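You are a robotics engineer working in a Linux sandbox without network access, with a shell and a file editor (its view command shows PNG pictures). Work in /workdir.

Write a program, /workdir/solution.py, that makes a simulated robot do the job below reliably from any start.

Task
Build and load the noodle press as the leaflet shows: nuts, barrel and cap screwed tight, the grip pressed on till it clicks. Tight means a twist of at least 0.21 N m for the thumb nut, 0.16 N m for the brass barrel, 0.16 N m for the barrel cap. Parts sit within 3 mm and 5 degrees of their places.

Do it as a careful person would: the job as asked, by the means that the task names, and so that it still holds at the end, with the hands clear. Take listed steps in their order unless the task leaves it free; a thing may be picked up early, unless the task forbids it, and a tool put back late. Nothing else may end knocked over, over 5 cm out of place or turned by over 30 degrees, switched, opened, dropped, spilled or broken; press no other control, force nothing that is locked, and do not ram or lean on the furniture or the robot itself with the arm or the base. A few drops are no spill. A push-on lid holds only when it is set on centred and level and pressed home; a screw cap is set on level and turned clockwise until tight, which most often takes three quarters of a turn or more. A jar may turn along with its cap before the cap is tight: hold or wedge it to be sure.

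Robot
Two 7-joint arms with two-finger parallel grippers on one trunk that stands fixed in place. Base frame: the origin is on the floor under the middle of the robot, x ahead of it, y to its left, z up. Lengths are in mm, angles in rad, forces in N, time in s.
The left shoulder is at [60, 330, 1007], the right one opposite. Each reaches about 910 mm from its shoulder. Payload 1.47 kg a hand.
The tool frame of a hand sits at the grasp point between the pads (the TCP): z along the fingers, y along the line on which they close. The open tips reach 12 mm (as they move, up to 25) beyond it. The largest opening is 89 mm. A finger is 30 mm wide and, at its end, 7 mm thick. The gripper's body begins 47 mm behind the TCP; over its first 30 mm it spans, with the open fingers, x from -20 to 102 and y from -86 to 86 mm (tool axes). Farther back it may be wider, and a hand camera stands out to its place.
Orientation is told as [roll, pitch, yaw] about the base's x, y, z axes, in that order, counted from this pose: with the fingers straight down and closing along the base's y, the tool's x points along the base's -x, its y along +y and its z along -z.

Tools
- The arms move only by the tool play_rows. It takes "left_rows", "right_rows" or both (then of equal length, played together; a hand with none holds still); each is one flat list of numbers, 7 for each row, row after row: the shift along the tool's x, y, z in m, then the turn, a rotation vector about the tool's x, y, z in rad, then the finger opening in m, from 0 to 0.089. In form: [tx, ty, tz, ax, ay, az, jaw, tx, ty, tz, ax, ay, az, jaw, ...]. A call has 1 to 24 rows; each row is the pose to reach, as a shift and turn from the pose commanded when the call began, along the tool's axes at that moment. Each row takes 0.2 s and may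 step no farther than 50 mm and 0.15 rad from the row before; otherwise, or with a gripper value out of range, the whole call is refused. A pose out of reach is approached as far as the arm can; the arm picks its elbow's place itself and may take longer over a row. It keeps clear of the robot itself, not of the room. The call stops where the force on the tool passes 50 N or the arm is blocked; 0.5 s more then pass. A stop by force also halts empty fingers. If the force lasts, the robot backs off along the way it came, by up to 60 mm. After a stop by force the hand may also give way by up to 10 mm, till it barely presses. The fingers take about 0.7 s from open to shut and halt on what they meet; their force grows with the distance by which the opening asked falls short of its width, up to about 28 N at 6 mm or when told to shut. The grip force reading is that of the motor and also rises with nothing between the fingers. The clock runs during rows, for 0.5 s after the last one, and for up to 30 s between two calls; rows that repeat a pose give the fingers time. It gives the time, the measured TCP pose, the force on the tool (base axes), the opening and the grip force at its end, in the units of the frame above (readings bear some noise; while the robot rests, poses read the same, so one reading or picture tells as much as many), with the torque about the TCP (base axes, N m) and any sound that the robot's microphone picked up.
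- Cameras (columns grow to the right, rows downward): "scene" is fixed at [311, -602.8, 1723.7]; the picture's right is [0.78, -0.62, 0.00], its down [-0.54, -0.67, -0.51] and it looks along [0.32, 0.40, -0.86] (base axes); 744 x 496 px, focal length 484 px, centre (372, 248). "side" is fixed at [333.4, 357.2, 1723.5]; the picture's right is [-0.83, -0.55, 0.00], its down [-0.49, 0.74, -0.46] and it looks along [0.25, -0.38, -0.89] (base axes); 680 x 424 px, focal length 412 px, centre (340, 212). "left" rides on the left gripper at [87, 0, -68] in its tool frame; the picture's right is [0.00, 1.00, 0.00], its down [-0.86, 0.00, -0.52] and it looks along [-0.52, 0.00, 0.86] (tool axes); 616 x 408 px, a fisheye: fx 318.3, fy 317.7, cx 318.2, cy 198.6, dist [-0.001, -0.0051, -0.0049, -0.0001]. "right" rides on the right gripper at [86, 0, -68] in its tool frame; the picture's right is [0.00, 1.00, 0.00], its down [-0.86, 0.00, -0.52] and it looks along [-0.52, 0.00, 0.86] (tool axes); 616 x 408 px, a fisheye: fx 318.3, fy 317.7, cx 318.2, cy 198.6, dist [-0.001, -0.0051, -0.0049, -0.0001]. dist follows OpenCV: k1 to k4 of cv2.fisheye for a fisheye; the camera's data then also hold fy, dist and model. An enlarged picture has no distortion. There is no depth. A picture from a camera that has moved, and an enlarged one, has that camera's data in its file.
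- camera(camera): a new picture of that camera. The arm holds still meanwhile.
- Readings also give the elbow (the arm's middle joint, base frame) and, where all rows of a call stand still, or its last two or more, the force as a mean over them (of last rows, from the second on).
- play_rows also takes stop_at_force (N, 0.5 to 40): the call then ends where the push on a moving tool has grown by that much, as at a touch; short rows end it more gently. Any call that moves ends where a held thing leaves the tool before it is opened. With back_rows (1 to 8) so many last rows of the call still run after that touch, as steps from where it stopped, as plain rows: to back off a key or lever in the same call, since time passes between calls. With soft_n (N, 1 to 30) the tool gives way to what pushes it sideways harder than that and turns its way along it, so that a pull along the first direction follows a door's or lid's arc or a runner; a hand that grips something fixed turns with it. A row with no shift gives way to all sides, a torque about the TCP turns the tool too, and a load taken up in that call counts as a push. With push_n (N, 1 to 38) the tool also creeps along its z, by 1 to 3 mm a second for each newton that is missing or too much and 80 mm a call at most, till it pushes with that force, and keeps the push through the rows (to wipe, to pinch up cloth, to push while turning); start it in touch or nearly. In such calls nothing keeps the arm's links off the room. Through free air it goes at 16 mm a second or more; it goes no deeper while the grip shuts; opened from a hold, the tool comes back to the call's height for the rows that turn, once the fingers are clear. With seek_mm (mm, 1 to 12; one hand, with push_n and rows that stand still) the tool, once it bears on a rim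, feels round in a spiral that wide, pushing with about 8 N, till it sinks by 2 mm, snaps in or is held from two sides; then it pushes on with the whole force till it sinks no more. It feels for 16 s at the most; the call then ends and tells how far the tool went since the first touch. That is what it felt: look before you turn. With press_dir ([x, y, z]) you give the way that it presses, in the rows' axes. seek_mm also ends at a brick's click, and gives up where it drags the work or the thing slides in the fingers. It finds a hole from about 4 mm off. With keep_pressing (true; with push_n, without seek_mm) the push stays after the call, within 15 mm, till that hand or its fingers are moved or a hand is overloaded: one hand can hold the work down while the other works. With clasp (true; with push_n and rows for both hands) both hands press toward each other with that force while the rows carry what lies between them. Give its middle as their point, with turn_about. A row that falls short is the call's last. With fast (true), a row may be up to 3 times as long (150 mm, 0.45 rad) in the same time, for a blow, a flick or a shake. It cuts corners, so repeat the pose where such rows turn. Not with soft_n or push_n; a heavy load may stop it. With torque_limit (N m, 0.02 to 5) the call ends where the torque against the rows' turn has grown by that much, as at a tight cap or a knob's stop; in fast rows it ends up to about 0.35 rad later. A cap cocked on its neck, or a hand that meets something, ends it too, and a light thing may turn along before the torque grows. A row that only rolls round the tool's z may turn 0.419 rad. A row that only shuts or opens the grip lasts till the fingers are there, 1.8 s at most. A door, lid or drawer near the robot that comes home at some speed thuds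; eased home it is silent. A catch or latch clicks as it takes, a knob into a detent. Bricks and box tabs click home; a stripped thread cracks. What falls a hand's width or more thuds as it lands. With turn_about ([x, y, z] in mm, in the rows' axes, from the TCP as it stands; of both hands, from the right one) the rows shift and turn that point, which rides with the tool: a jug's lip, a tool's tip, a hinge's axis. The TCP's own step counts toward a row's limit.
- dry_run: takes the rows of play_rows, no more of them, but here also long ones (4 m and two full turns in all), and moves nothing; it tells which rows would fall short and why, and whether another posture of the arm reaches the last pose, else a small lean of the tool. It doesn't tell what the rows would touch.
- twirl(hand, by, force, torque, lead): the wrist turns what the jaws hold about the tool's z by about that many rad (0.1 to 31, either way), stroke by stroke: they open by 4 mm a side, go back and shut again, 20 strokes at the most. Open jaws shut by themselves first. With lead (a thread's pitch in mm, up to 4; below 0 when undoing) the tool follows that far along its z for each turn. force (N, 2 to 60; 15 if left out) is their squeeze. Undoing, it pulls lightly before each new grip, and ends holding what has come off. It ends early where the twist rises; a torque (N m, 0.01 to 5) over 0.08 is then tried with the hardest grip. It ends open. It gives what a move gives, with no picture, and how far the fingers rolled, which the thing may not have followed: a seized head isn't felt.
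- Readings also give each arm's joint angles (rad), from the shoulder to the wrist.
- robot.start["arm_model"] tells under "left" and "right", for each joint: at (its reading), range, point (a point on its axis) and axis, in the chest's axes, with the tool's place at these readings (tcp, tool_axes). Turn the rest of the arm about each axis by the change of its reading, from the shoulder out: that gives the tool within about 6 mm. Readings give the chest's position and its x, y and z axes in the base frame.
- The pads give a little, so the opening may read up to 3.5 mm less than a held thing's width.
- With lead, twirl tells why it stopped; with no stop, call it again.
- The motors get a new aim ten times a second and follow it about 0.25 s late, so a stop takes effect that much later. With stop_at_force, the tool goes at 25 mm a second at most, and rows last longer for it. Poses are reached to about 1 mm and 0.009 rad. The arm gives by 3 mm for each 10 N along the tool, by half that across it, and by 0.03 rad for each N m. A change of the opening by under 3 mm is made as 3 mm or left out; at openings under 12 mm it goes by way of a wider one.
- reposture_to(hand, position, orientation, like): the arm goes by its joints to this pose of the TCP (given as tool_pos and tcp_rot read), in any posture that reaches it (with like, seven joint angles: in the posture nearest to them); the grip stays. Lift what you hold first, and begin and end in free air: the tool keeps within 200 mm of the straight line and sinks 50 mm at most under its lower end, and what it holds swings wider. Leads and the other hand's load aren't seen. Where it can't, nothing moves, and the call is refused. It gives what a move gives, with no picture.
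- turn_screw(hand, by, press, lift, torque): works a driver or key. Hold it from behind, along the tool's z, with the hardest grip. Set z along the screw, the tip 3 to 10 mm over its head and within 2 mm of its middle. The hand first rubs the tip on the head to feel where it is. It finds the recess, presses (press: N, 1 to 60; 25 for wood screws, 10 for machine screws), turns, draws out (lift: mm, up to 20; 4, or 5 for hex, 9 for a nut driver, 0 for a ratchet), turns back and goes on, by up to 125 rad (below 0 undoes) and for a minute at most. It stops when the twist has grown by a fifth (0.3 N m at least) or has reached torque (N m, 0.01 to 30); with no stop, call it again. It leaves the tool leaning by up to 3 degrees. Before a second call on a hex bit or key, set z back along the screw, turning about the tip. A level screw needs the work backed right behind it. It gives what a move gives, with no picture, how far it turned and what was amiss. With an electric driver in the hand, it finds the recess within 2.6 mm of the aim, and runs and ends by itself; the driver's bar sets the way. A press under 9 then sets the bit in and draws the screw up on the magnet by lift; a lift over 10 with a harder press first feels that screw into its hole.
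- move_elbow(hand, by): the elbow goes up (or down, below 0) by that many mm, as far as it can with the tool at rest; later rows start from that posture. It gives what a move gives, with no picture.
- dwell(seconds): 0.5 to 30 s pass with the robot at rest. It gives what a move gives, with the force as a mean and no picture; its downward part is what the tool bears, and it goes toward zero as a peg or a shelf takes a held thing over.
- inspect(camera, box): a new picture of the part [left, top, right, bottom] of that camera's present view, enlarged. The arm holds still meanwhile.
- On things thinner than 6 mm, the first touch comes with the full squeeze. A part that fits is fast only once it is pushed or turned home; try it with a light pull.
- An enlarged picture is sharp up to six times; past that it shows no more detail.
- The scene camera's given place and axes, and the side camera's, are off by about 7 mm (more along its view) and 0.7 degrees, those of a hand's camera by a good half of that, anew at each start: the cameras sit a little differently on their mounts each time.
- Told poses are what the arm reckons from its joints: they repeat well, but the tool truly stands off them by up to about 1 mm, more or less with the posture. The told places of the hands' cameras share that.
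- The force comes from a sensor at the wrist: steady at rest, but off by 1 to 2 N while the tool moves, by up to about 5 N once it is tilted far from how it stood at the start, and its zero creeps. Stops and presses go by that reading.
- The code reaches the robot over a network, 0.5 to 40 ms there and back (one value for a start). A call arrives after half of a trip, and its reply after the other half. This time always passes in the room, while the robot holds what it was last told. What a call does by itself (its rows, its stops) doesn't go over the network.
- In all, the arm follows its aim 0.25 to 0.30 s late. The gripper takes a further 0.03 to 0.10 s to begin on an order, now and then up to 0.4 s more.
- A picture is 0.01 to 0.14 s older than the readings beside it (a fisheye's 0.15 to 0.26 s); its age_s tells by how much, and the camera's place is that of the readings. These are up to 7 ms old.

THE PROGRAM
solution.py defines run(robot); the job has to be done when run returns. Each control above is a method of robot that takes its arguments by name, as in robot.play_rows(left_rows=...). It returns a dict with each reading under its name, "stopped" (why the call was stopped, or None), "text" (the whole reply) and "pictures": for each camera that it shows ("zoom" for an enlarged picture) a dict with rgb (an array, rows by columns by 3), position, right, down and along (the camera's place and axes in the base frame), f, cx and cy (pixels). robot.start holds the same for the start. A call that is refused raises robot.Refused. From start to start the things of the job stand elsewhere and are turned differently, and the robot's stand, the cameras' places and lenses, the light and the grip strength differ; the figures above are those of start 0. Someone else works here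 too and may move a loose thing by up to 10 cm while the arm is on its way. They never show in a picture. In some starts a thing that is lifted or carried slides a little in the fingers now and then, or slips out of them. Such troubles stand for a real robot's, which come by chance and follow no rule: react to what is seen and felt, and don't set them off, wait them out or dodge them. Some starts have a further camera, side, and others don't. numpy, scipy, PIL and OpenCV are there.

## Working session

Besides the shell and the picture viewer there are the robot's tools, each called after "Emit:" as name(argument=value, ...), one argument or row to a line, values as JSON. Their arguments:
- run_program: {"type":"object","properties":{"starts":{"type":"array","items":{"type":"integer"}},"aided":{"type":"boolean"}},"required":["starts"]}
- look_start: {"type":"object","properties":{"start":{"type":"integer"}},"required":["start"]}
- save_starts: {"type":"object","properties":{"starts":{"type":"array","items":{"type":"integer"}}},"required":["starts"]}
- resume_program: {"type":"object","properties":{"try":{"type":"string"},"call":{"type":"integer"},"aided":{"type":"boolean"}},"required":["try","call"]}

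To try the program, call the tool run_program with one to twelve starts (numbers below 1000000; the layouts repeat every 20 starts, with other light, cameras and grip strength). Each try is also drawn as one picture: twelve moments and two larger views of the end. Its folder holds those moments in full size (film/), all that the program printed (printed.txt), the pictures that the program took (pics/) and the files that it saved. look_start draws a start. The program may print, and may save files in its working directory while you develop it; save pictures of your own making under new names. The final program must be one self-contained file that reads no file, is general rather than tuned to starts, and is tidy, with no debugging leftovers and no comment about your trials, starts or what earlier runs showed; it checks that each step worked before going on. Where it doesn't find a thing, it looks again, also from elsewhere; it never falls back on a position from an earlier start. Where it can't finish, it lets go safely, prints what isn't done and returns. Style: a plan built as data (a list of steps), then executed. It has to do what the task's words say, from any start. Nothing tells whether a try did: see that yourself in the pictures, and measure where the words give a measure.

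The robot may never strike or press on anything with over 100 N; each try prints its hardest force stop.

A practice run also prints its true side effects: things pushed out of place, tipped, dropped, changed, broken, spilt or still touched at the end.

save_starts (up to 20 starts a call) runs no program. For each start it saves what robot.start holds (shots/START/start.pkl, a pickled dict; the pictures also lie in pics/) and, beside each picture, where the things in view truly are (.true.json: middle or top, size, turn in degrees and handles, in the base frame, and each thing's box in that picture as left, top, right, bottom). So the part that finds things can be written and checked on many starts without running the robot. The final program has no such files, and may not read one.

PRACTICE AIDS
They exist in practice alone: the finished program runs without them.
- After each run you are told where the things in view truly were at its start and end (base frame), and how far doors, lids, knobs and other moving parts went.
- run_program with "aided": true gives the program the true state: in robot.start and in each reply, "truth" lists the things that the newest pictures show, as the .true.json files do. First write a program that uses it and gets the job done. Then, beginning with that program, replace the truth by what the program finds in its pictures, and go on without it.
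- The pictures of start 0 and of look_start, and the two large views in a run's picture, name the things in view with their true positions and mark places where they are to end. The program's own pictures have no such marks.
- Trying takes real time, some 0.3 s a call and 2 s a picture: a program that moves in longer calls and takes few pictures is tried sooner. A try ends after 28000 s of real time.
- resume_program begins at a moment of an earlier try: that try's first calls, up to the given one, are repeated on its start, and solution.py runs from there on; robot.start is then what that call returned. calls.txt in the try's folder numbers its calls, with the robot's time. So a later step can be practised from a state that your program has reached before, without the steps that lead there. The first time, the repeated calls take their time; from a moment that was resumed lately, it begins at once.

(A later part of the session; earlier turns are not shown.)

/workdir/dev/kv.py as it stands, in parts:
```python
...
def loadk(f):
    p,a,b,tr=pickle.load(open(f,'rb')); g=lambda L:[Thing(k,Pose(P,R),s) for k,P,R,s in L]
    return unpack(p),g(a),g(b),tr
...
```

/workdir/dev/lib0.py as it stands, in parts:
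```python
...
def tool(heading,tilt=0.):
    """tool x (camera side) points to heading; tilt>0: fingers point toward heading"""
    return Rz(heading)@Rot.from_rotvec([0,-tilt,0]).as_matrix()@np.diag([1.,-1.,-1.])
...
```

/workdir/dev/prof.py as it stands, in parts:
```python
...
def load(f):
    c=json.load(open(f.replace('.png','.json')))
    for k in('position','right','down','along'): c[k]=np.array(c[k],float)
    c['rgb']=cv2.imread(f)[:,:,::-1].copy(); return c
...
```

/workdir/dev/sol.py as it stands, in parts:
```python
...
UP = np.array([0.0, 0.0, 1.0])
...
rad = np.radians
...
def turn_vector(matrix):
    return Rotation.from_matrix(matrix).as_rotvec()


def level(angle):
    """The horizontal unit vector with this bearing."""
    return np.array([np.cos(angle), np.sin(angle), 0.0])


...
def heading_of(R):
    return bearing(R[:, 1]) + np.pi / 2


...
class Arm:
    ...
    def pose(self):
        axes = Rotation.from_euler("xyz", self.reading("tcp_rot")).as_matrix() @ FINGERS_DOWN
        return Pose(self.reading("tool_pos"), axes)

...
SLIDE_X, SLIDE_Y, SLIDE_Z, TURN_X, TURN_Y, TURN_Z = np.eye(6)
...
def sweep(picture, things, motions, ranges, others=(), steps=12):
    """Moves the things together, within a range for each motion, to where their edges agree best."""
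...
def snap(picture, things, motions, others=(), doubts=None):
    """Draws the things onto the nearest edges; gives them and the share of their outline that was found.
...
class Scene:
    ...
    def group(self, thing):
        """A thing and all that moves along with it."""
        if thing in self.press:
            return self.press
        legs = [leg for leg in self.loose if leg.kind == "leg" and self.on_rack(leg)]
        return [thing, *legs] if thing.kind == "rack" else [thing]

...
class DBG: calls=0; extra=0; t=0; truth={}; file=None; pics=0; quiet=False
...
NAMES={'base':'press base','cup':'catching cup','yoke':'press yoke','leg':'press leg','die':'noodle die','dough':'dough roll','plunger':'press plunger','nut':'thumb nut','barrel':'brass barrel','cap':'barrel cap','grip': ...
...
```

```bash
cd /workdir; for s in runs/019_*; do echo $s; sed -n '/==== step 0/,/==== step 1/p' $s/log.txt | grep "grasp cup\|hold cup\|press \[\|rests\|confirm" | tail -5| cut -c1-200; done; cat dev/kv.py dev/ed.py
```

```text
runs/019_start80
[40 100s]   hold cup gap 80.3 [ 0.21 -0.44  0.3 ] 0.7 q 0.44 [-0.62 -0.09 -0.46] 0.0 q 0.36 col 0.98 (belief-truth [ 0.9 -0.  -0.1] z[800.0, 831.0] yaw -97.0 tilt 0)
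[43 103s]   press [0.05 0.14] 0.74 -90.1 (belief-truth [0.2 0.4 0. ] z[740.0, 858.0] yaw -90.0 tilt 0)
[44 103s]   hold cup gap 80.3 [ 0.32 -0.2  -0.05] 0.5 q 0.50 [ 0.31 -0.2  -0.06] 0.5 q 0.51 col 0.99 (belief-truth [0.3 0.6 0.2] z[883.0, 915.0] yaw -47.0 tilt 0)
[48 115s]   rests at [ 1.04  0.16 16.1 ] short 0.1
[51 119s]   confirm cup [0.61 0.38] 0.48 [0.99 1.  ] (belief-truth [ 0.2  0.4 -0.4] z[756.0, 787.0] yaw -47.0 tilt 0)
runs/019_start82
[56 116s]   hold cup gap 79.9 [ 0.37  0.33 -0.34] 0.0 q 0.52 [ 0.37  0.33 -0.35] 0.0 q 0.53 col 0.99 (belief-truth [ 0.1 -0.2 -0.2] z[799.0, 830.0] yaw -130.0 tilt 0)
[59 120s]   press [-0.11 -0.08] 0.76 -90.0 (belief-truth [-0.  -0.3  0. ] z[740.0, 858.0] yaw -90.0 tilt 0)
[60 120s]   hold cup gap 79.9 [ 0.24 -0.03  0.46] 0.8 q 0.60 [ 0.24 -0.03  0.45] 0.8 q 0.60 col 1.0 (belief-truth [-0.2  0.2  0.1] z[882.0, 914.0] yaw -70.0 tilt 0)
[65 132s]   rests at [ 0.49 -0.88 15.8 ] short -0.2
[68 136s]   confirm cup [ 0.18 -1.42] 0.58 [1. 1.] (belief-truth [-0.   1.7 -0.4] z[756.0, 787.0] yaw -70.0 tilt 0)
runs/019_start84
[54 109s]   hold cup gap 81.0 [-0.69 -0.38 -0.56] -0.7 q 0.39 [-1.11  0.26 -0.09] 0.2 q 0.44 col 1.0 (belief-truth [ 1.1 -0.2 -0. ] z[799.0, 831.0] yaw 73.0 tilt 0)
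[57 114s]   press [-0.17  0.35] 0.77 -1.0 (belief-truth [-0.1  0.7  0. ] z[740.0, 858.0] yaw -1.0 tilt 0)
[58 114s]   hold cup gap 81.0 [-0.43 -0.21 -0.76] -0.4 q 0.43 [ 1.22 -0.38  0.65] 0.6 q 0.48 col 0.99 (belief-truth [ 0.8  0.7 -0.5] z[883.0, 916.0] yaw 132.0 tilt 1)
[63 126s]   rests at [ 0.61 -0.86 15.8 ] short -0.2
[66 130s]   confirm cup [0.67 1.41] 0.53 [0.99 1.  ] (belief-truth [-0.1 -0.3 -0.4] z[756.0, 787.0] yaw 131.0 tilt 0)
runs/019_start85
[66 145s]   hold cup gap 81.5 [-0.07  0.26  0.14] -0.2 q 0.37 [0.48 0.25 1.06] 0.8 q 0.39 col 0.99 (belief-truth [ 1.5 -0.3  0.1] z[799.0, 831.0] yaw -61.0 tilt 0)
[69 150s]   press [-0.28  0.32] 0.65 30.1 (belief-truth [0.2 0.1 0. ] z[740.0, 858.0] yaw -90.0 tilt 0)
[70 150s]   hold cup gap 81.5 [ 0.4  -0.34  0.48] 0.8 q 0.47 [ 0.32 -0.38  0.41] 0.7 q 0.47 col 0.98 (belief-truth [ 0.8 -0.4  0.6] z[884.0, 915.0] yaw -106.0 tilt 0)
[74 162s]   rests at [-0.13 -0.71 16.4 ] short 0.4
[77 166s]   confirm cup [0.31 0.58] 0.53 [1. 1.] (belief-truth [ 0.2 -0.9 -0.4] z[756.0, 787.0] yaw -106.0 tilt 0)
runs/019_start86
[132 273s]   hold cup gap 79.5 [-0.25  0.52 -0.21] -0.2 q 0.44 [0.36 0.5  1.04] 1.4 q 0.39 col 0.99 (belief-truth [ 0.7 -0.3  0.3] z[799.0, 831.0] yaw 77.0 tilt 0)
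[135 278s]   press [-0.36  0.14] 0.68 -85.5 (belief-truth [-0.6 -0.1  0. ] z[740.0, 858.0] yaw -86.0 tilt 0)
[136 278s]   hold cup gap 79.5 [0.8  0.44 0.42] 0.6 q 0.50 [0.85 0.46 0.46] 0.7 q 0.49 col 0.98 (belief-truth [0.2 0.1 0.2] z[882.0, 913.0] yaw 52.0 tilt 0)
[141 291s]   rests at [-0.14  0.24 15.9 ] short -0.1
[144 295s]   confirm cup [-0.52  0.06] 0.73 [1. 1.] (belief-truth [ 0.4 -1.1 -0.4] z[756.0, 787.0] yaw 52.0 tilt 0)
runs/019_start88
[55 126s]   hold cup gap 81.6 [-0.22  0.26 -0.36] -0.0 q 0.38 [0.02 0.29 0.19] 0.7 q 0.41 col 1.0 (belief-truth [ 0.4  0.1 -0.1] z[799.0, 830.0] yaw 57.0 tilt 0)
[58 131s]   press [-0.14  0.17] 0.66 30.0 (belief-truth [-0.1 -0.7  0. ] z[740.0, 858.0] yaw -90.0 tilt 0)
[59 131s]   hold cup gap 81.6 [0.94 0.23 0.56] 1.3 q 0.37 [1.27 0.28 0.4 ] 0.8 q 0.47 col 0.97 (belief-truth [-0.2 -0.5  0.3] z[884.0, 916.0] yaw -38.0 tilt 0)
[63 142s]   rests at [ 0.05 -0.27 15.9 ] short -0.1
[66 146s]   confirm cup [ 0.66 -0.14] 0.59 [0.99 1.  ] (belief-truth [-0.1 -0.7 -0.4] z[756.0, 787.0] yaw -38.0 tilt 0)
runs/019_start90
[72 149s]   hold cup gap 81.2 [0.43 0.27 0.28] 0.9 q 0.40 [0.43 0.27 0.28] 0.9 q 0.40 col 0.97 (belief-truth [1.6 0.1 0.7] z[800.0, 831.0] yaw 20.0 tilt 0)
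[75 154s]   press [0.18 0.26] 0.63 -90.0 (belief-truth [ 1.3 -0.4  0. ] z[740.0, 858.0] yaw -90.0 tilt 0)
[76 154s]   hold cup gap 81.2 [-0.31  0.02 -0.07] 0.2 q 0.27 [-2.14  0.37 -1.01] 0.3 q 0.45 col 0.99 (belief-truth [0.8 2.1 0.3] z[884.0, 916.0] yaw 100.0 tilt 0)
[81 166s]   rests at [ 0.53  0.02 15.9 ] short -0.1
[84 170s]   confirm cup [ 0.8  -0.91] 0.73 [0.99 1.  ] (belief-truth [ 0.3  1.6 -0.4] z[756.0, 787.0] yaw 100.0 tilt 0)
runs/019_start92
[94 192s]   hold cup gap 81.2 [0.96 0.52 0.43] 1.3 q 0.32 [-1.2   0.17 -2.07] -1.1 q 0.32 col 0.98 (belief-truth [ 0.8 -0.6 -0.1] z[800.0, 831.0] yaw -171.0 tilt 0)
[97 197s]   press [ 0.19 -0.06] 0.59 -90.1 (belief-truth [-0.2 -0.4  0. ] z[740.0, 858.0] yaw -90.0 tilt 0)
[98 197s]   hold cup gap 81.2 [-0.96  0.63 -0.15] 0.5 q 0.44 [-2.55  0.27 -1.5 ] -0.3 q 0.42 col 0.99 (belief-truth [ 1.3  1.1 -0.2] z[882.0, 913.0] yaw -96.0 tilt 0)
[103 209s]   rests at [ 0.23 -0.43 16.2 ] short 0.2
[106 213s]   confirm cup [-0.01 -1.48] 0.73 [0.99 1.  ] (belief-truth [ 0.8  1.6 -0.4] z[756.0, 787.0] yaw -96.0 tilt 0)
runs/019_start95
[66 142s]   press [-0.29 -0.01] 0.53 -3.3 (belief-truth [-2.2 -0.7  0. ] z[740.0, 858.0] yaw -3.0 tilt 0)
[67 142s]   hold cup gap 81.6 [-0.21 -0.25 -0.6 ] -0.5 q 0.22 [-0.45 -0.58 -4.  ] 0.1 q 0.54 col 0.94 (belief-truth [-0.3 -0.4  2.3] z[881.0, 913.0] yaw -172.0 tilt 1)
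[74 158s]   rests at [-0.19  0.33 18.6 ] short 2.6
[75 175s]   sought; rests at [ 0.09  1.67 17.4 ] short 1.4
[79 182s]   confirm cup [-2.32  0.49] 0.79 [0.99 1.  ] (belief-truth [ 0.8  0.3 -0.4] z[756.0, 787.0] yaw -168.0 tilt 0)
runs/019_start96
[40 96s]   hold cup gap 81.7 [ 0.25  0.39 -0.03] -1.2 q 0.52 [ 0.48  0.37 -0.84] -0.3 q 0.62 col 0.99 (belief-truth [-0.2 -1.3  0.3] z[799.0, 831.0] yaw -179.0 tilt 1)
[43 101s]   press [0.16 0.16] 0.77 -91.4 (belief-truth [-0.5 -1.3  0. ] z[740.0, 858.0] yaw -91.0 tilt 0)
[44 101s]   hold cup gap 81.7 [ 0.04 -0.86 -0.76] -0.3 q 0.63 [-0.52 -0.4  -1.83] -1.2 q 0.54 col 0.98 (belief-truth [ 0.3 -0.7  0.7] z[882.0, 914.0] yaw -71.0 tilt 1)
[48 113s]   rests at [ 0.32  0.37 16.2 ] short 0.2
[51 117s]   confirm cup [0.22 0.01] 0.6 [1. 1.] (belief-truth [-1.5 -0.3 -0.4] z[756.0, 787.0] yaw -71.0 tilt 0)
runs/019_start98
[49 107s]   hold cup gap 80.8 [-0.43 -0.24 -0.82] -0.1 q 0.39 [-0.84  0.5  -0.44] 0.6 q 0.46 col 0.98 (belief-truth [-0.  -1.5 -0.1] z[799.0, 830.0] yaw 39.0 tilt 0)
[52 112s]   press [-0.14  0.18] 0.74 25.5 (belief-truth [ 0.7 -0.9  0. ] z[740.0, 858.0] yaw -94.0 tilt 0)
[53 112s]   hold cup gap 80.8 [ 0.93 -0.07  0.4 ] 0.3 q 0.44 [ 1.15 -0.06  0.08] 0.9 q 0.50 col 0.99 (belief-truth [ 0.5 -1.1 -0.4] z[882.0, 913.0] yaw 134.0 tilt 0)
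[58 124s]   rests at [ 0.18 -0.64 15.8 ] short -0.2
[61 128s]   confirm cup [0.64 1.23] 0.77 [0.99 1.  ] (belief-truth [ 0.7 -0.9 -0.4] z[756.0, 787.0] yaw 134.0 tilt 0)
runs/019_start99
[72 143s]   hold cup gap 81.1 [ 0.81 -0.21  0.44] 0.6 q 0.46 [ 0.81 -0.21  0.44] 0.6 q 0.46 col 0.98 (belief-truth [1. 1. 0.] z[799.0, 831.0] yaw -22.0 tilt 0)
[75 146s]   press [-0.19 -0.02] 0.76 -89.3 (belief-truth [-0.4  1.5  0. ] z[740.0, 858.0] yaw -89.0 tilt 0)
[76 146s]   hold cup gap 81.1 [ 0.67 -0.26  0.52] 0.5 q 0.51 [ 0.67 -0.26  0.53] 0.5 q 0.51 col 0.99 (belief-truth [0.9 2.1 0.4] z[882.0, 913.0] yaw 33.0 tilt 0)
[80 158s]   rests at [ 0.33  0.11 16.  ] short 0.0
[83 162s]   confirm cup [-1.    1.22] 0.55 [0.99 1.  ] (belief-truth [ 1.6  0.5 -0.4] z[756.0, 787.0] yaw 33.0 tilt 0)
import sys; sys.path.insert(0,'/workdir/dev')
from dv import *
DBG.quiet=True
def loadk(f):
    p,a,b,tr=pickle.load(open(f,'rb')); g=lambda L:[Thing(k,Pose(P,R),s) for k,P,R,s in L]
    return unpack(p),g(a),g(b),tr
def kfiles(run,keys):
    return [f for k in keys for f in sorted(glob.glob(f'/workdir/runs/*{run}/k{int(k):04d}_*.pkl' if k.isdigit() else f'/workdir/runs/*{run}/k*_{k}.pkl'))]
if __name__=='__main__':
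    cols,size=int(sys.argv[1]),int(sys.argv[2]); ims=[]
    for spec in sys.argv[3:]:
        run,keys=spec.split(':')
        for f in kfiles(run,keys.split(',')):
            p,a,b,tr=loadk(f); ims.append(label(overlay(p,a,b,k=1.5,n=500) if a else p.rgb.copy(),f.split('start')[1][:-4],30,1))
    montage(ims,cols,size)
import glob
def sub(name,old,new,count=1):
    f=glob.glob(f'/workdir/src/{name}_*.py')[0] if len(name)==1 else name; s=open(f).read()
    assert old in s,(f,old); open(f,'w').write(s.replace(old,new) if count==0 else s.replace(old,new,count))
def between(name,a,b,new):
    f=glob.glob(f'/workdir/src/{name}_*.py')[0] if len(name)==1 else name; s=open(f).read()
    i=s.index(a); j=s.index(b,i+1) if b else len(s); open(f,'w').write(s[:i]+new+s[j:])
```

```bash
cd /workdir; cat > dev/h1.py <<'E'
from kv import *
def fits(pic,thing):
    R=pic.tool.R; ahead,across=np.r_[level(heading_of(R)),0,0,0],np.r_[R[:,1],0,0,0]; pitch=np.r_[0,0,0,R[:,1]]; roll=np.r_[0,0,0,ahead[:3]]
    M=[SLIDE_Z,ahead,pitch,across,roll,TURN_Z]; D=[1.5,0.7,0.03,0.7,0.02,0.03]; out=[]
    for rng in ([],[22],[22,8,0.2]):
        st=sweep(pic,[thing],M[:len(rng)],rng,steps=30 if len(rng)==1 else 7) if rng else [thing]
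        (s,),q=snap(pic,st,M,doubts=D); A=np.array([ahead[:3],across[:3],UP])
        out.append(np.r_[A@(s.middle-thing.middle),np.degrees(R[:,1]@turn_vector(s.pose.R@thing.pose.R.T)),q])
    return out,A
res=[]
for f in sorted(glob.glob('/workdir/runs/019*/k*_hold.pkl')):
    pic,(t,),_,tr=loadk(f); pic.close_up=True; DBG.truth=tr
    L=[x for x in tr if x['name']==NAMES[t.kind]]
    if not L: continue
    x=min(L,key=lambda x:np.linalg.norm(x['centre']-t.middle)); c=np.array(x['centre'])
    if t.kind=='yoke': c=c-18*level(rad(x['yaw']+90))
    o,A=fits(pic,t); res.append((f.split('start')[1][:-9],t.kind,A@(c-t.middle),np.array(o)))
pickle.dump(res,open('/tmp/h1.pkl','wb'))
E
cd dev; time OMP_NUM_THREADS=1 python h1.py; python - <<'E'
import pickle,numpy as np
np.set_printoptions(precision=1,suppress=True,linewidth=200)
res=pickle.load(open('/tmp/h1.pkl','rb'))
for k in sorted({r[1] for r in res}):
    R=[r for r in res if r[1]==k and abs(r[2]).max()<2.5]; O=np.array([r[3] for r in R]); T=np.array([r[2] for r in R])
    print(k,len(R),'q0',np.percentile(O[:,0,4]*100,[0,50]),'H0 mean',O[:,0,:4].mean(0),'sd',O[:,0,:4].std(0),'H1 mean',O[:,1,:4].mean(0),'sd',O[:,1,:4].std(0),'truth',T.mean(0),T.std(0))
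for n,k,t,o in res:
    if abs(t).max()>2.5 or (o[1:,4].max()>1.3*o[0,4]+0.05): print(n,k,t,*[f'| {x[:4]} {x[4]:.2f}' for x in o])
E
```

```text
barrel 45 q0 [45.9 60.9] H0 mean [ 0.   0.1 -0.  -0.1] sd [0.5 0.4 0.4 0.6] H1 mean [ 0.1  0.1 -0.1 -0.1] sd [0.4 0.4 0.6 0.5] truth [-0.3  0.1 -0.1] [0.7 0.5 0.5]
cap 21 q0 [49.7 80.3] H0 mean [-0.4 -0.  -0.5  0. ] sd [0.5 0.5 0.4 0.7] H1 mean [-0.3 -0.  -0.4 -0.1] sd [0.7 0.5 0.4 0.6] truth [-0.2  0.1 -0.1] [0.9 0.6 0.4]
cup 34 q0 [21.4 47.7] H0 mean [ 0.1 -0.  -0.1  0.1] sd [0.4 0.3 0.4 0.5] H1 mean [ 0.2 -0.1 -0.3  0.3] sd [0.4 0.3 0.9 0.7] truth [-0.6 -0.  -0.1] [0.8 0.6 0.5]
die 18 q0 [37.4 87.7] H0 mean [0.1 0.1 0.1 0.1] sd [0.3 0.5 0.4 1.1] H1 mean [0.1 0.  0.1 0.3] sd [0.4 0.5 0.5 1.1] truth [-0.6  0.   0.1] [0.8 0.5 0.2]
dough 24 q0 [13.  48.4] H0 mean [0.4 0.1 0.2 0.3] sd [0.7 0.4 0.9 0.6] H1 mean [ 0.3  0.  -1.   0.1] sd [0.6 0.4 2.9 0.9] truth [0.1 0.2 0. ] [0.8 0.6 0.4]
grip 23 q0 [55.9 81.2] H0 mean [ 0.3 -0.2  0.5  0.1] sd [0.5 0.5 0.5 0.4] H1 mean [ 0.4 -0.2  0.7 -0.3] sd [0.4 0.5 0.5 0.9] truth [0.3 0.1 0.1] [0.6 0.5 0.3]
leg 70 q0 [31.7 73.1] H0 mean [-0.2 -0.  -0.3  0. ] sd [0.5 0.4 1.  0.4] H1 mean [-0.  -0.  -0.2 -0.1] sd [0.5 0.4 0.9 0.3] truth [0.1 0.2 0. ] [0.9 0.4 0.4]
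nut 63 q0 [12.9 59.4] H0 mean [-0.6 -0.  -0.5 -0.6] sd [0.6 0.3 0.7 1.2] H1 mean [-0.6  0.  -0.3 -0.3] sd [0.6 0.4 0.9 1. ] truth [-0.3  0.2  0.1] [0.9 0.5 0.6]
plunger 16 q0 [68.1 72.2] H0 mean [ 0.6  0.   0.8 -0.3] sd [0.4 0.4 0.3 0.2] H1 mean [ 0.6  0.   0.8 -0.3] sd [0.4 0.4 0.3 0.2] truth [-0.3  0.1  0. ] [0.6 0.6 0.3]
yoke 21 q0 [56.4 62.9] H0 mean [-0.2  0.2 -0.5  0.1] sd [0.3 0.4 0.3 0.4] H1 mean [-0.2  0.2 -0.5  0.1] sd [0.3 0.4 0.3 0.3] truth [0.  0.1 0. ] [0.7 0.6 0.4]
80/k0134 leg [ -0.7  -0.  -17. ] | [-0.2  0.2 -0.2 -0.2] 0.24 | [ -0.4   0.5 -17.4  -0.2] 0.76 | [ -0.6   0.5 -18.1   0. ] 0.67
80/k0139 leg [ -0.9   0.8 -16.5] | [-0.2 -0.1 -0.1 -0.3] 0.24 | [ -0.1  -0.2 -16.7  -0.2] 0.83 | [ -0.1  -0.2 -16.7  -0.2] 0.83
80/k0155 leg [ -0.6   0.6 -16.5] | [-0.1 -0.4  0.2 -0.2] 0.25 | [ -0.1  -0.4 -16.3  -0.1] 0.84 | [ -0.1  -0.4 -16.3  -0.1] 0.84
80/k0173 leg [ -1.2   0.  -15.1] | [-0.2 -0.2  0.7 -0.7] 0.27 | [ -0.5  -0.2 -15.1  -0.2] 0.86 | [ -0.5  -0.2 -15.   -0.2] 0.86
80/k0192 leg [ -3.9   0.5 -13. ] | [-0.2  0.2  0.3 -0.6] 0.23 | [ 1.  -0.  -5.2  0.8] 0.34 | [ -4.7   0.5 -17.1  -0.7] 0.50
80/k0200 leg [ -4.1   0.3 -13.1] | [-0.2 -0.2  1.3 -1.4] 0.27 | [ 0.7  0.7 -5.9  0.7] 0.34 | [ -3.9   0.3 -15.4  -0.6] 0.59
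80/k0208 leg [ -3.8   0.1 -13.1] | [-1.1  0.3 -0.5 -1.5] 0.20 | [ 1.2  0.9 -5.6  1.1] 0.39 | [ -3.9   0.2 -14.9  -1.3] 0.60
80/k0216 leg [ -4.3  -0.4 -13.3] | [-0.5  0.4 -0.9 -0.5] 0.19 | [ 1.5  0.9 -5.5  1.5] 0.33 | [ -4.4   0.2 -15.4  -1.8] 0.59
80/k0224 leg [ -4.7  -0.3 -12.7] | [-0.4  0.4 -1.  -0.3] 0.20 | [ -0.4   0.7 -10.3   1.2] 0.51 | [ -4.    0.1 -13.9  -2.4] 0.68
82/k0126 leg [-0.2 -0.5  0.3] | [-0.9 -0.2 -2.5  0.3] 0.36 | [-0.3 -0.4  1.   0.4] 0.79 | [  4.9  -0.2 -11.2 -11.5] 0.34
82/k0131 leg [-0.6  0.3 -0.7] | [-0.8 -0.1 -0.7 -0.1] 0.39 | [-0.8 -0.   0.4  0.3] 0.79 | [-0.8 -0.   0.4  0.3] 0.80
84/k0155 leg [ 0.1  0.4 -0.7] | [ 0.8 -0.1  0.6  0.2] 0.36 | [ 1.  -0.1  0.1 -0.3] 0.74 | [ 1.  -0.2  0.4 -0.3] 0.79
84/k0697 cap [0.5 0.1 0.4] | [ 0.1  0.1 -0.1  1.4] 0.50 | [ 1.1 -0.3  0.4  0.1] 0.80 | [ 1.1 -0.3  0.5  0.1] 0.81
84/k0783 grip [-0.1 -0.4  1. ] | [-0.9 -0.8 -0.9  1.2] 0.60 | [-0.3 -0.8  1.7 -3.2] 0.93 | [ 2.  -0.1  4.7  0.3] 0.63
84/k0817 grip [0.  0.1 0.5] | [ 0.2 -0.5  0.7 -0.7] 0.63 | [-0.  -0.7  1.1 -3. ] 0.93 | [ 2.1 -0.   3.9  0.4] 0.66
85/k0216 nut [-0.2  0.8  1.3] | [-0.4  0.3  0.5 -1.7] 0.42 | [-1.   0.6  0.3 -0.1] 0.62 | [-1.2  0.5  0.2  1. ] 0.64
85/k0621 dough [-0.2 -0.2  0.9] | [-0.3  0.1 -0.3 -0.5] 0.13 | [  0.4  -0.6 -12.2   1.1] 0.48 | [ -3.3   0.4  -1.8 -11.4] 0.52
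85/k0687 cap [ 0.3  0.7 -0.4] | [-0.6  0.4 -1.4  1.2] 0.53 | [ 1.1  0.4 -0.2 -0.1] 0.83 | [ 1.1  0.4 -0.2 -0.1] 0.83
86/k0073 cup [-1.7  0.9 -6.2] | [-0.5  0.  -0.9 -1.1] 0.14 | [-0.3  0.5 -6.2  0.3] 0.59 | [-1.5  0.4 -6.7  0.1] 0.41
86/k0085 cup [-2.   0.8 -6.5] | [ 0.6 -0.  -0.  -0.1] 0.17 | [-0.3  0.  -6.1  0.6] 0.59 | [-2.2  0.8 -7.4  0.2] 0.50
86/k0101 cup [-2.3 -0.2 -3.5] | [-0.2  0.1 -0.1 -0.2] 0.34 | [-0.1  0.1 -0.  -0.2] 0.34 | [-1.2 -0.2 -3.5  0.3] 0.57
86/k0117 cup [-2.1  0.2 -3.1] | [ 0.  -0.1  0.8 -0.6] 0.31 | [-1.5  0.3 -3.6 -0.8] 0.51 | [-1.1  0.3 -2.9  0.2] 0.50
86/k0428 nut [-0.4  0.8  1.5] | [-0.1  0.2 -0.1 -0.4] 0.18 | [-0.5 -0.3  1.8 -0.2] 0.66 | [-2.  -0.2 -0.3 -1.7] 0.74
86/k0562 barrel [-0.5  0.3 -3.1] | [ 0.3 -0.2 -0.1  0.2] 0.28 | [-0.8  0.5 -2.6 -0.1] 0.37 | [ 0.3  0.6 -3.1 -2.3] 0.54
88/k0364 nut [0.1 0.3 0.5] | [ 0.1 -0.1 -0.7  2.3] 0.47 | [-0.2  0.3  1.4 -1.4] 0.69 | [-0.5  0.4  0.  -0.8] 0.82
88/k0368 nut [-0.1  0.5  0.4] | [-0.5  0.1 -2.4 -1.4] 0.56 | [-0.3 -0.1  1.7 -1.5] 0.68 | [-0.9 -0.1 -0.1 -2.3] 0.84
88/k0521 barrel [-0.6 -0.5 -2.7] | [ 0.4  0.1 -0.2  0.2] 0.25 | [-0.1  0.1 -4.3  0.8] 0.36 | [-0.7 -0.5 -2.7 -1.6] 0.52
90/k0054 die [-1.7 -0.3 -0. ] | [ 0.   0.2 -1.   4.8] 0.61 | [ 0.  -0.  -1.3  4.5] 0.61 | [-0.5  0.   0.2  1.4] 0.85
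90/k0058 die [-1.9 -0.2  0.6] | [ 0.1  0.1  0.4 -0.9] 0.37 | [-0.7 -0.5  0.1  1.5] 0.80 | [-1.8  0.2 -3.7 -7.7] 0.59
90/k0076 cup [-2.3  0.  -0.3] | [-0.3 -0.1 -0.5 -0.4] 0.32 | [-0.3 -0.1 -0.5 -0.4] 0.32 | [-2.4  0.5 -1.4  0.1] 0.52
90/k0114 leg [-0.7 -0.3  0.5] | [-0.3  0.4 -0.2 -0. ] 0.39 | [-0.6  0.6 -0.4  0.3] 0.60 | [-12.7  -0.1 -21.1   8.9] 0.33
90/k0221 nut [-1.3 -0.2  0.1] | [-0.3  0.3  0.2 -1. ] 0.38 | [-1.3  0.9 -0.1 -0.7] 0.61 | [-3.8  0.7 -2.2 -3. ] 0.56
90/k0622 dough [ 32.4   0.9 -30.2] | [-0.2  0.  -0.  -0.1] 0.09 | [-0.1  0.1  1.3  0.9] 0.11 | [-1.6  0.4 -1.   2.3] 0.11
92/k0040 dough [ 2.   0.5 -0.2] | [ 0.1  0.   0.  -0.3] 0.13 | [-0.6  0.  -5.5 -2.1] 0.36 | [ 1.6  0.3 -0.9  4.5] 0.61
92/k0239 nut [0.7 0.1 2.2] | [ 0.5 -0.   0.4  0.7] 0.13 | [-0.9  0.   1.6 -0.7] 0.60 | [-2.6 -0.1  0.2 -1.8] 0.67
92/k0244 nut [0.  1.  1.7] | [ 0.3  0.1  0.2 -0.3] 0.18 | [-0.6  0.3  1.4 -0.5] 0.64 | [-2.8  0.4 -0.7 -2.6] 0.71
95/k0036 cup [-0.2 -0.3 -4.1] | [-0.2 -0.2 -0.1  0. ] 0.15 | [-0.5 -0.1 -5.9 -0.5] 0.47 | [-0.5 -0.  -5.9 -0.5] 0.46
95/k0040 cup [-0.1  0.5 -4.3] | [-0.4  0.   0.  -0. ] 0.19 | [-0.3 -0.4 -5.8  0.2] 0.53 | [-0.3 -0.4 -5.7  0.2] 0.53
95/k0052 cup [ 0.5 -0.3 -4. ] | [ 0.2  0.4  0.1 -0.1] 0.14 | [-0.3 -0.7 -4.9  0.3] 0.47 | [-0.6 -0.9 -5.4  0.1] 0.53
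95/k0067 cup [ 0.5 -0.3 -2.3] | [-0.1 -0.2 -0.5 -0.5] 0.21 | [-0.3 -0.6 -3.8  0.3] 0.54 | [-0.3 -0.6 -3.9  0.2] 0.54
96/k0189 nut [1.  0.4 3.1] | [-0.1 -0.3 -0.1  0.7] 0.14 | [0.6 0.2 3.1 0.2] 0.59 | [-1.8  0.2  1.1 -1.5] 0.70
96/k0359 nut [-2.   0.1  0. ] | [-1.  -0.3 -1.1 -3.9] 0.39 | [-0.1 -0.1 -2.3  1.7] 0.46 | [-3.  -0.3 -5.8 -1. ] 0.68
96/k0379 nut [-4.3  0.2 -0. ] | [-1.  -0.1 -0.6 -2. ] 0.43 | [ 0.1 -0.2  5.2  2.1] 0.39 | [-6.  -0.2 -5.9 -1.1] 0.68
96/k0384 nut [-4.1  0.6  0.1] | [0.3 0.1 0.3 0.1] 0.46 | [0.5 0.  5.  1.7] 0.43 | [-3.6  0.2 -3.1  6.4] 0.60
96/k0397 nut [-4.5  0.6  0.5] | [ 1.  -0.1  1.2  2.3] 0.28 | [ 0.  -0.1  5.5  0.5] 0.42 | [-4.5 -0.1 -3.4  4.8] 0.65
98/k0511 barrel [-2.7  0.2  0.4] | [-0.2  0.2  0.3 -0.7] 0.33 | [0.  0.1 1.  0.3] 0.32 | [-2.   0.3  0.3  0.7] 0.53
real	1m30.097s
user	1m25.170s
sys	0m4.650s
```

```bash
cd /workdir; python3 - <<'E'
import re,glob,numpy as np,collections
np.set_printoptions(precision=2,suppress=True,linewidth=200)
D=collections.defaultdict(list)
for f in sorted(glob.glob('runs/019_*/log.txt')):
    for l in open(f):
        m=re.search(r'confirm (\w+) \[([^\]]*)\] (\S+) \[([^\]]*)\]',l)
        if m: D[m.group(1)].append([np.hypot(*map(float,m.group(2).split())),float(m.group(3)),*map(float,m.group(4).split())])
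for k,v in D.items():
    v=np.array(v); print(k,len(v),'off',np.sort(v[:,0])[-3:],'score',np.sort(v[:,1])[:4],'col',np.sort(v[:,2])[:3],'seen',v[:,3].min())
E
grep -h "tight after" runs/019*/log.txt | cut -c1-200 | head -50; cd dev; python kv.py 4 400 019_start82:$(ls ../runs/019_start82 | grep confirm | sed 's/k0*\([0-9]*\)_.*/\1/' | tail -8 | tr '\n' ',' | sed 's/,$//') 019_start92:431 019_start96:372,374 019_start90:31
```

```text
cup 12 off [1.56 1.58 2.37] score [0.48 0.53 0.53 0.55] col [0.99 0.99 0.99] seen 1.0
leg 35 off [0.86 0.89 1.23] score [0.67 0.69 0.78 0.78] col [0.78 0.78 0.82] seen 0.71
yoke 10 off [0.84 0.91 1.07] score [0.48 0.51 0.54 0.55] col [0.72 0.72 0.73] seen 0.81
nut 57 off [4.63 4.95 5.75] score [0.31 0.59 0.61 0.62] col [0.78 0.8  0.81] seen 0.9
die 8 off [0.68 0.69 0.7 ] score [0.81 0.83 0.85 0.85] col [0.97 0.97 0.98] seen 1.0
barrel 16 off [0.52 0.86 0.93] score [0.47 0.51 0.51 0.53] col [0.72 0.73 0.75] seen 0.95
dough 8 off [2.68 3.13 3.54] score [0.78 0.86 0.88 0.89] col [0.92 0.94 0.96] seen 0.36
plunger 8 off [0.83 0.86 0.98] score [0.57 0.62 0.65 0.65] col [0.89 0.94 0.95] seen 0.62
cap 16 off [0.98 1.28 1.62] score [0.74 0.75 0.75 0.77] col [0.95 0.96 0.97] seen 0.84
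grip 8 off [1.24 1.54 2.88] score [0.38 0.61 0.62 0.77] col [0.83 0.87 0.88] seen 1.0
[263 481s]   tight after 38.0 [0.   0.16 0.2  0.26 0.1  0.28 0.4  0.45]
[345 630s]   tight after 38.5 [0.   0.21 0.21 0.27 0.33 0.32 0.4  0.46]
[452 820s]   tight after 39.2 [ 0.   -0.04  0.15  0.21  0.19  0.24  0.28  0.31  0.33  0.35  0.38  0.48]
[591 1031s]   tight after 15.7 [0.   0.13 0.17 0.19 0.22 0.26 0.27 0.29 0.29]
[700 1190s]   tight after 15.8 [ 0.    0.18  0.19  0.22  0.26  0.25  0.28  0.18 -0.    0.    0.31  0.32]
[265 472s]   tight after 38.5 [0.   0.13 0.17 0.18 0.19 0.16 0.18 0.31 0.35 0.28 0.33 0.43 0.46]
[353 634s]   tight after 38.7 [0.   0.26 0.3  0.36 0.39]
[509 889s]   tight after 46.8 [0.   0.08 0.1  0.09 0.12 0.1  0.16 0.16 0.17 0.21 0.24 0.26 0.18 0.36 0.31 0.23 0.33 0.5  0.48]
[631 1077s]   tight after 15.5 [0.   0.23 0.22 0.28 0.3 ]
[750 1255s]   tight after 15.6 [0.   0.2  0.18 0.24 0.27 0.3  0.3 ]
[278 519s]   tight after 38.1 [0.   0.06 0.16 0.21 0.21 0.14 0.27 0.35 0.34 0.34 0.37 0.44]
[355 686s]   tight after 38.6 [0.   0.17 0.16 0.23 0.3  0.3  0.36 0.39]
[480 889s]   tight after 39.6 [ 0.    0.2   0.19  0.28  0.3   0.41  0.34  0.29  0.28  0.31  0.3   0.31  0.32  0.11  0.01  0.17  0.2   0.11  0.14  0.11  0.07  0.1   0.03 -0.03  0.21  0.22  0.28  0.39  
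[601 1081s]   tight after 15.9 [0.   0.19 0.21 0.26 0.24 0.2  0.11 0.03 0.27 0.3  0.3 ]
[737 1308s]   tight after 16.2 [0.   0.15 0.18 0.2  0.24 0.26 0.24 0.18 0.14 0.06 0.28 0.3 ]
[341 631s]   tight after 38.1 [0.   0.17 0.21 0.23 0.27 0.31 0.36 0.33 0.42]
[414 775s]   tight after 38.5 [0.   0.15 0.1  0.19 0.22 0.21 0.28 0.3  0.39 0.26 0.37]
[520 966s]   tight after 41.1 [0.   0.15 0.26 0.28 0.32 0.32 0.38 0.39]
[640 1150s]   tight after 15.8 [0.   0.19 0.22 0.24 0.26 0.24 0.12 0.06 0.26 0.29 0.3 ]
[746 1310s]   tight after 15.6 [0.   0.16 0.18 0.22 0.25 0.26 0.29 0.3 ]
[263 486s]   tight after 38.1 [0.   0.14 0.21 0.21 0.26 0.24 0.33 0.38 0.37]
[350 646s]   tight after 38.9 [0.   0.18 0.22 0.14 0.23 0.23 0.34 0.38 0.42]
[479 882s]   tight after 39.1 [0.   0.12 0.09 0.03 0.25 0.27 0.31 0.32 0.37 0.33 0.41]
[600 1067s]   tight after 15.8 [0.   0.17 0.2  0.22 0.26 0.24 0.12 0.11 0.24 0.29 0.31]
[702 1223s]   tight after 15.6 [0.   0.22 0.25 0.28 0.3 ]
[305 552s]   tight after 39.4 [ 0.    0.22  0.17  0.29  0.3   0.3   0.35  0.32  0.34  0.36  0.33  0.24  0.16  0.06  0.09  0.1   0.02  0.08  0.    0.1   0.14  0.1   0.04 -0.01 -0.03  0.25  0.34  0.45  
[376 698s]   tight after 38.2 [0.   0.22 0.17 0.28 0.32 0.39 0.39]
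[487 897s]   tight after 38.9 [ 0.   -0.01  0.19  0.21  0.2   0.3   0.3   0.32  0.37  0.35  0.39]
[606 1090s]   tight after 15.6 [0.   0.16 0.2  0.2  0.24 0.26 0.3  0.31]
[732 1267s]   tight after 15.6 [0.   0.16 0.2  0.23 0.26 0.27 0.32 0.3 ]
[315 554s]   tight after 39.1 [0.   0.1  0.12 0.15 0.2  0.19 0.2  0.23 0.32 0.27 0.28 0.31 0.42 0.31 0.29 0.23 0.28 0.26 0.44 0.4 ]
[394 721s]   tight after 38.3 [0.   0.1  0.14 0.24 0.27 0.29 0.33 0.31 0.41 0.44]
[243 456s]   tight after 37.9 [0.   0.2  0.23 0.26 0.3  0.39 0.42]
[322 620s]   tight after 38.1 [0.   0.18 0.26 0.27 0.33 0.32 0.32 0.41 0.39]
[264 475s]   tight after 38.3 [0.   0.   0.   0.12 0.13 0.08 0.18 0.15 0.21 0.24 0.28 0.26 0.35 0.33 0.38 0.48]
[343 640s]   tight after 38.3 [0.   0.16 0.17 0.25 0.22 0.19 0.33 0.33 0.41 0.39]
[469 878s]   tight after 38.9 [0.   0.29 0.29 0.36 0.31 0.34 0.45 0.44]
[590 1061s]   tight after 15.8 [0.   0.18 0.2  0.22 0.25 0.27 0.2  0.12 0.12 0.27 0.3  0.3 ]
[710 1245s]   tight after 15.6 [0.   0.23 0.25 0.29 0.3 ]
[294 519s]   tight after 38.6 [ 0.    0.15  0.14  0.23  0.19  0.25  0.31  0.3   0.29  0.29  0.24  0.21  0.15  0.15  0.11  0.   -0.01  0.1   0.33  0.31  0.35  0.47  0.4 ]
[364 661s]   tight after 38.0 [0.   0.24 0.3  0.32 0.33 0.36 0.36]
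[479 850s]   tight after 39.1 [0.   0.21 0.24 0.28 0.27 0.25 0.41 0.39]
[594 1030s]   tight after 15.7 [0.   0.21 0.23 0.25 0.27 0.28]
[716 1216s]   tight after 15.7 [0.   0.18 0.2  0.23 0.27 0.29]
```

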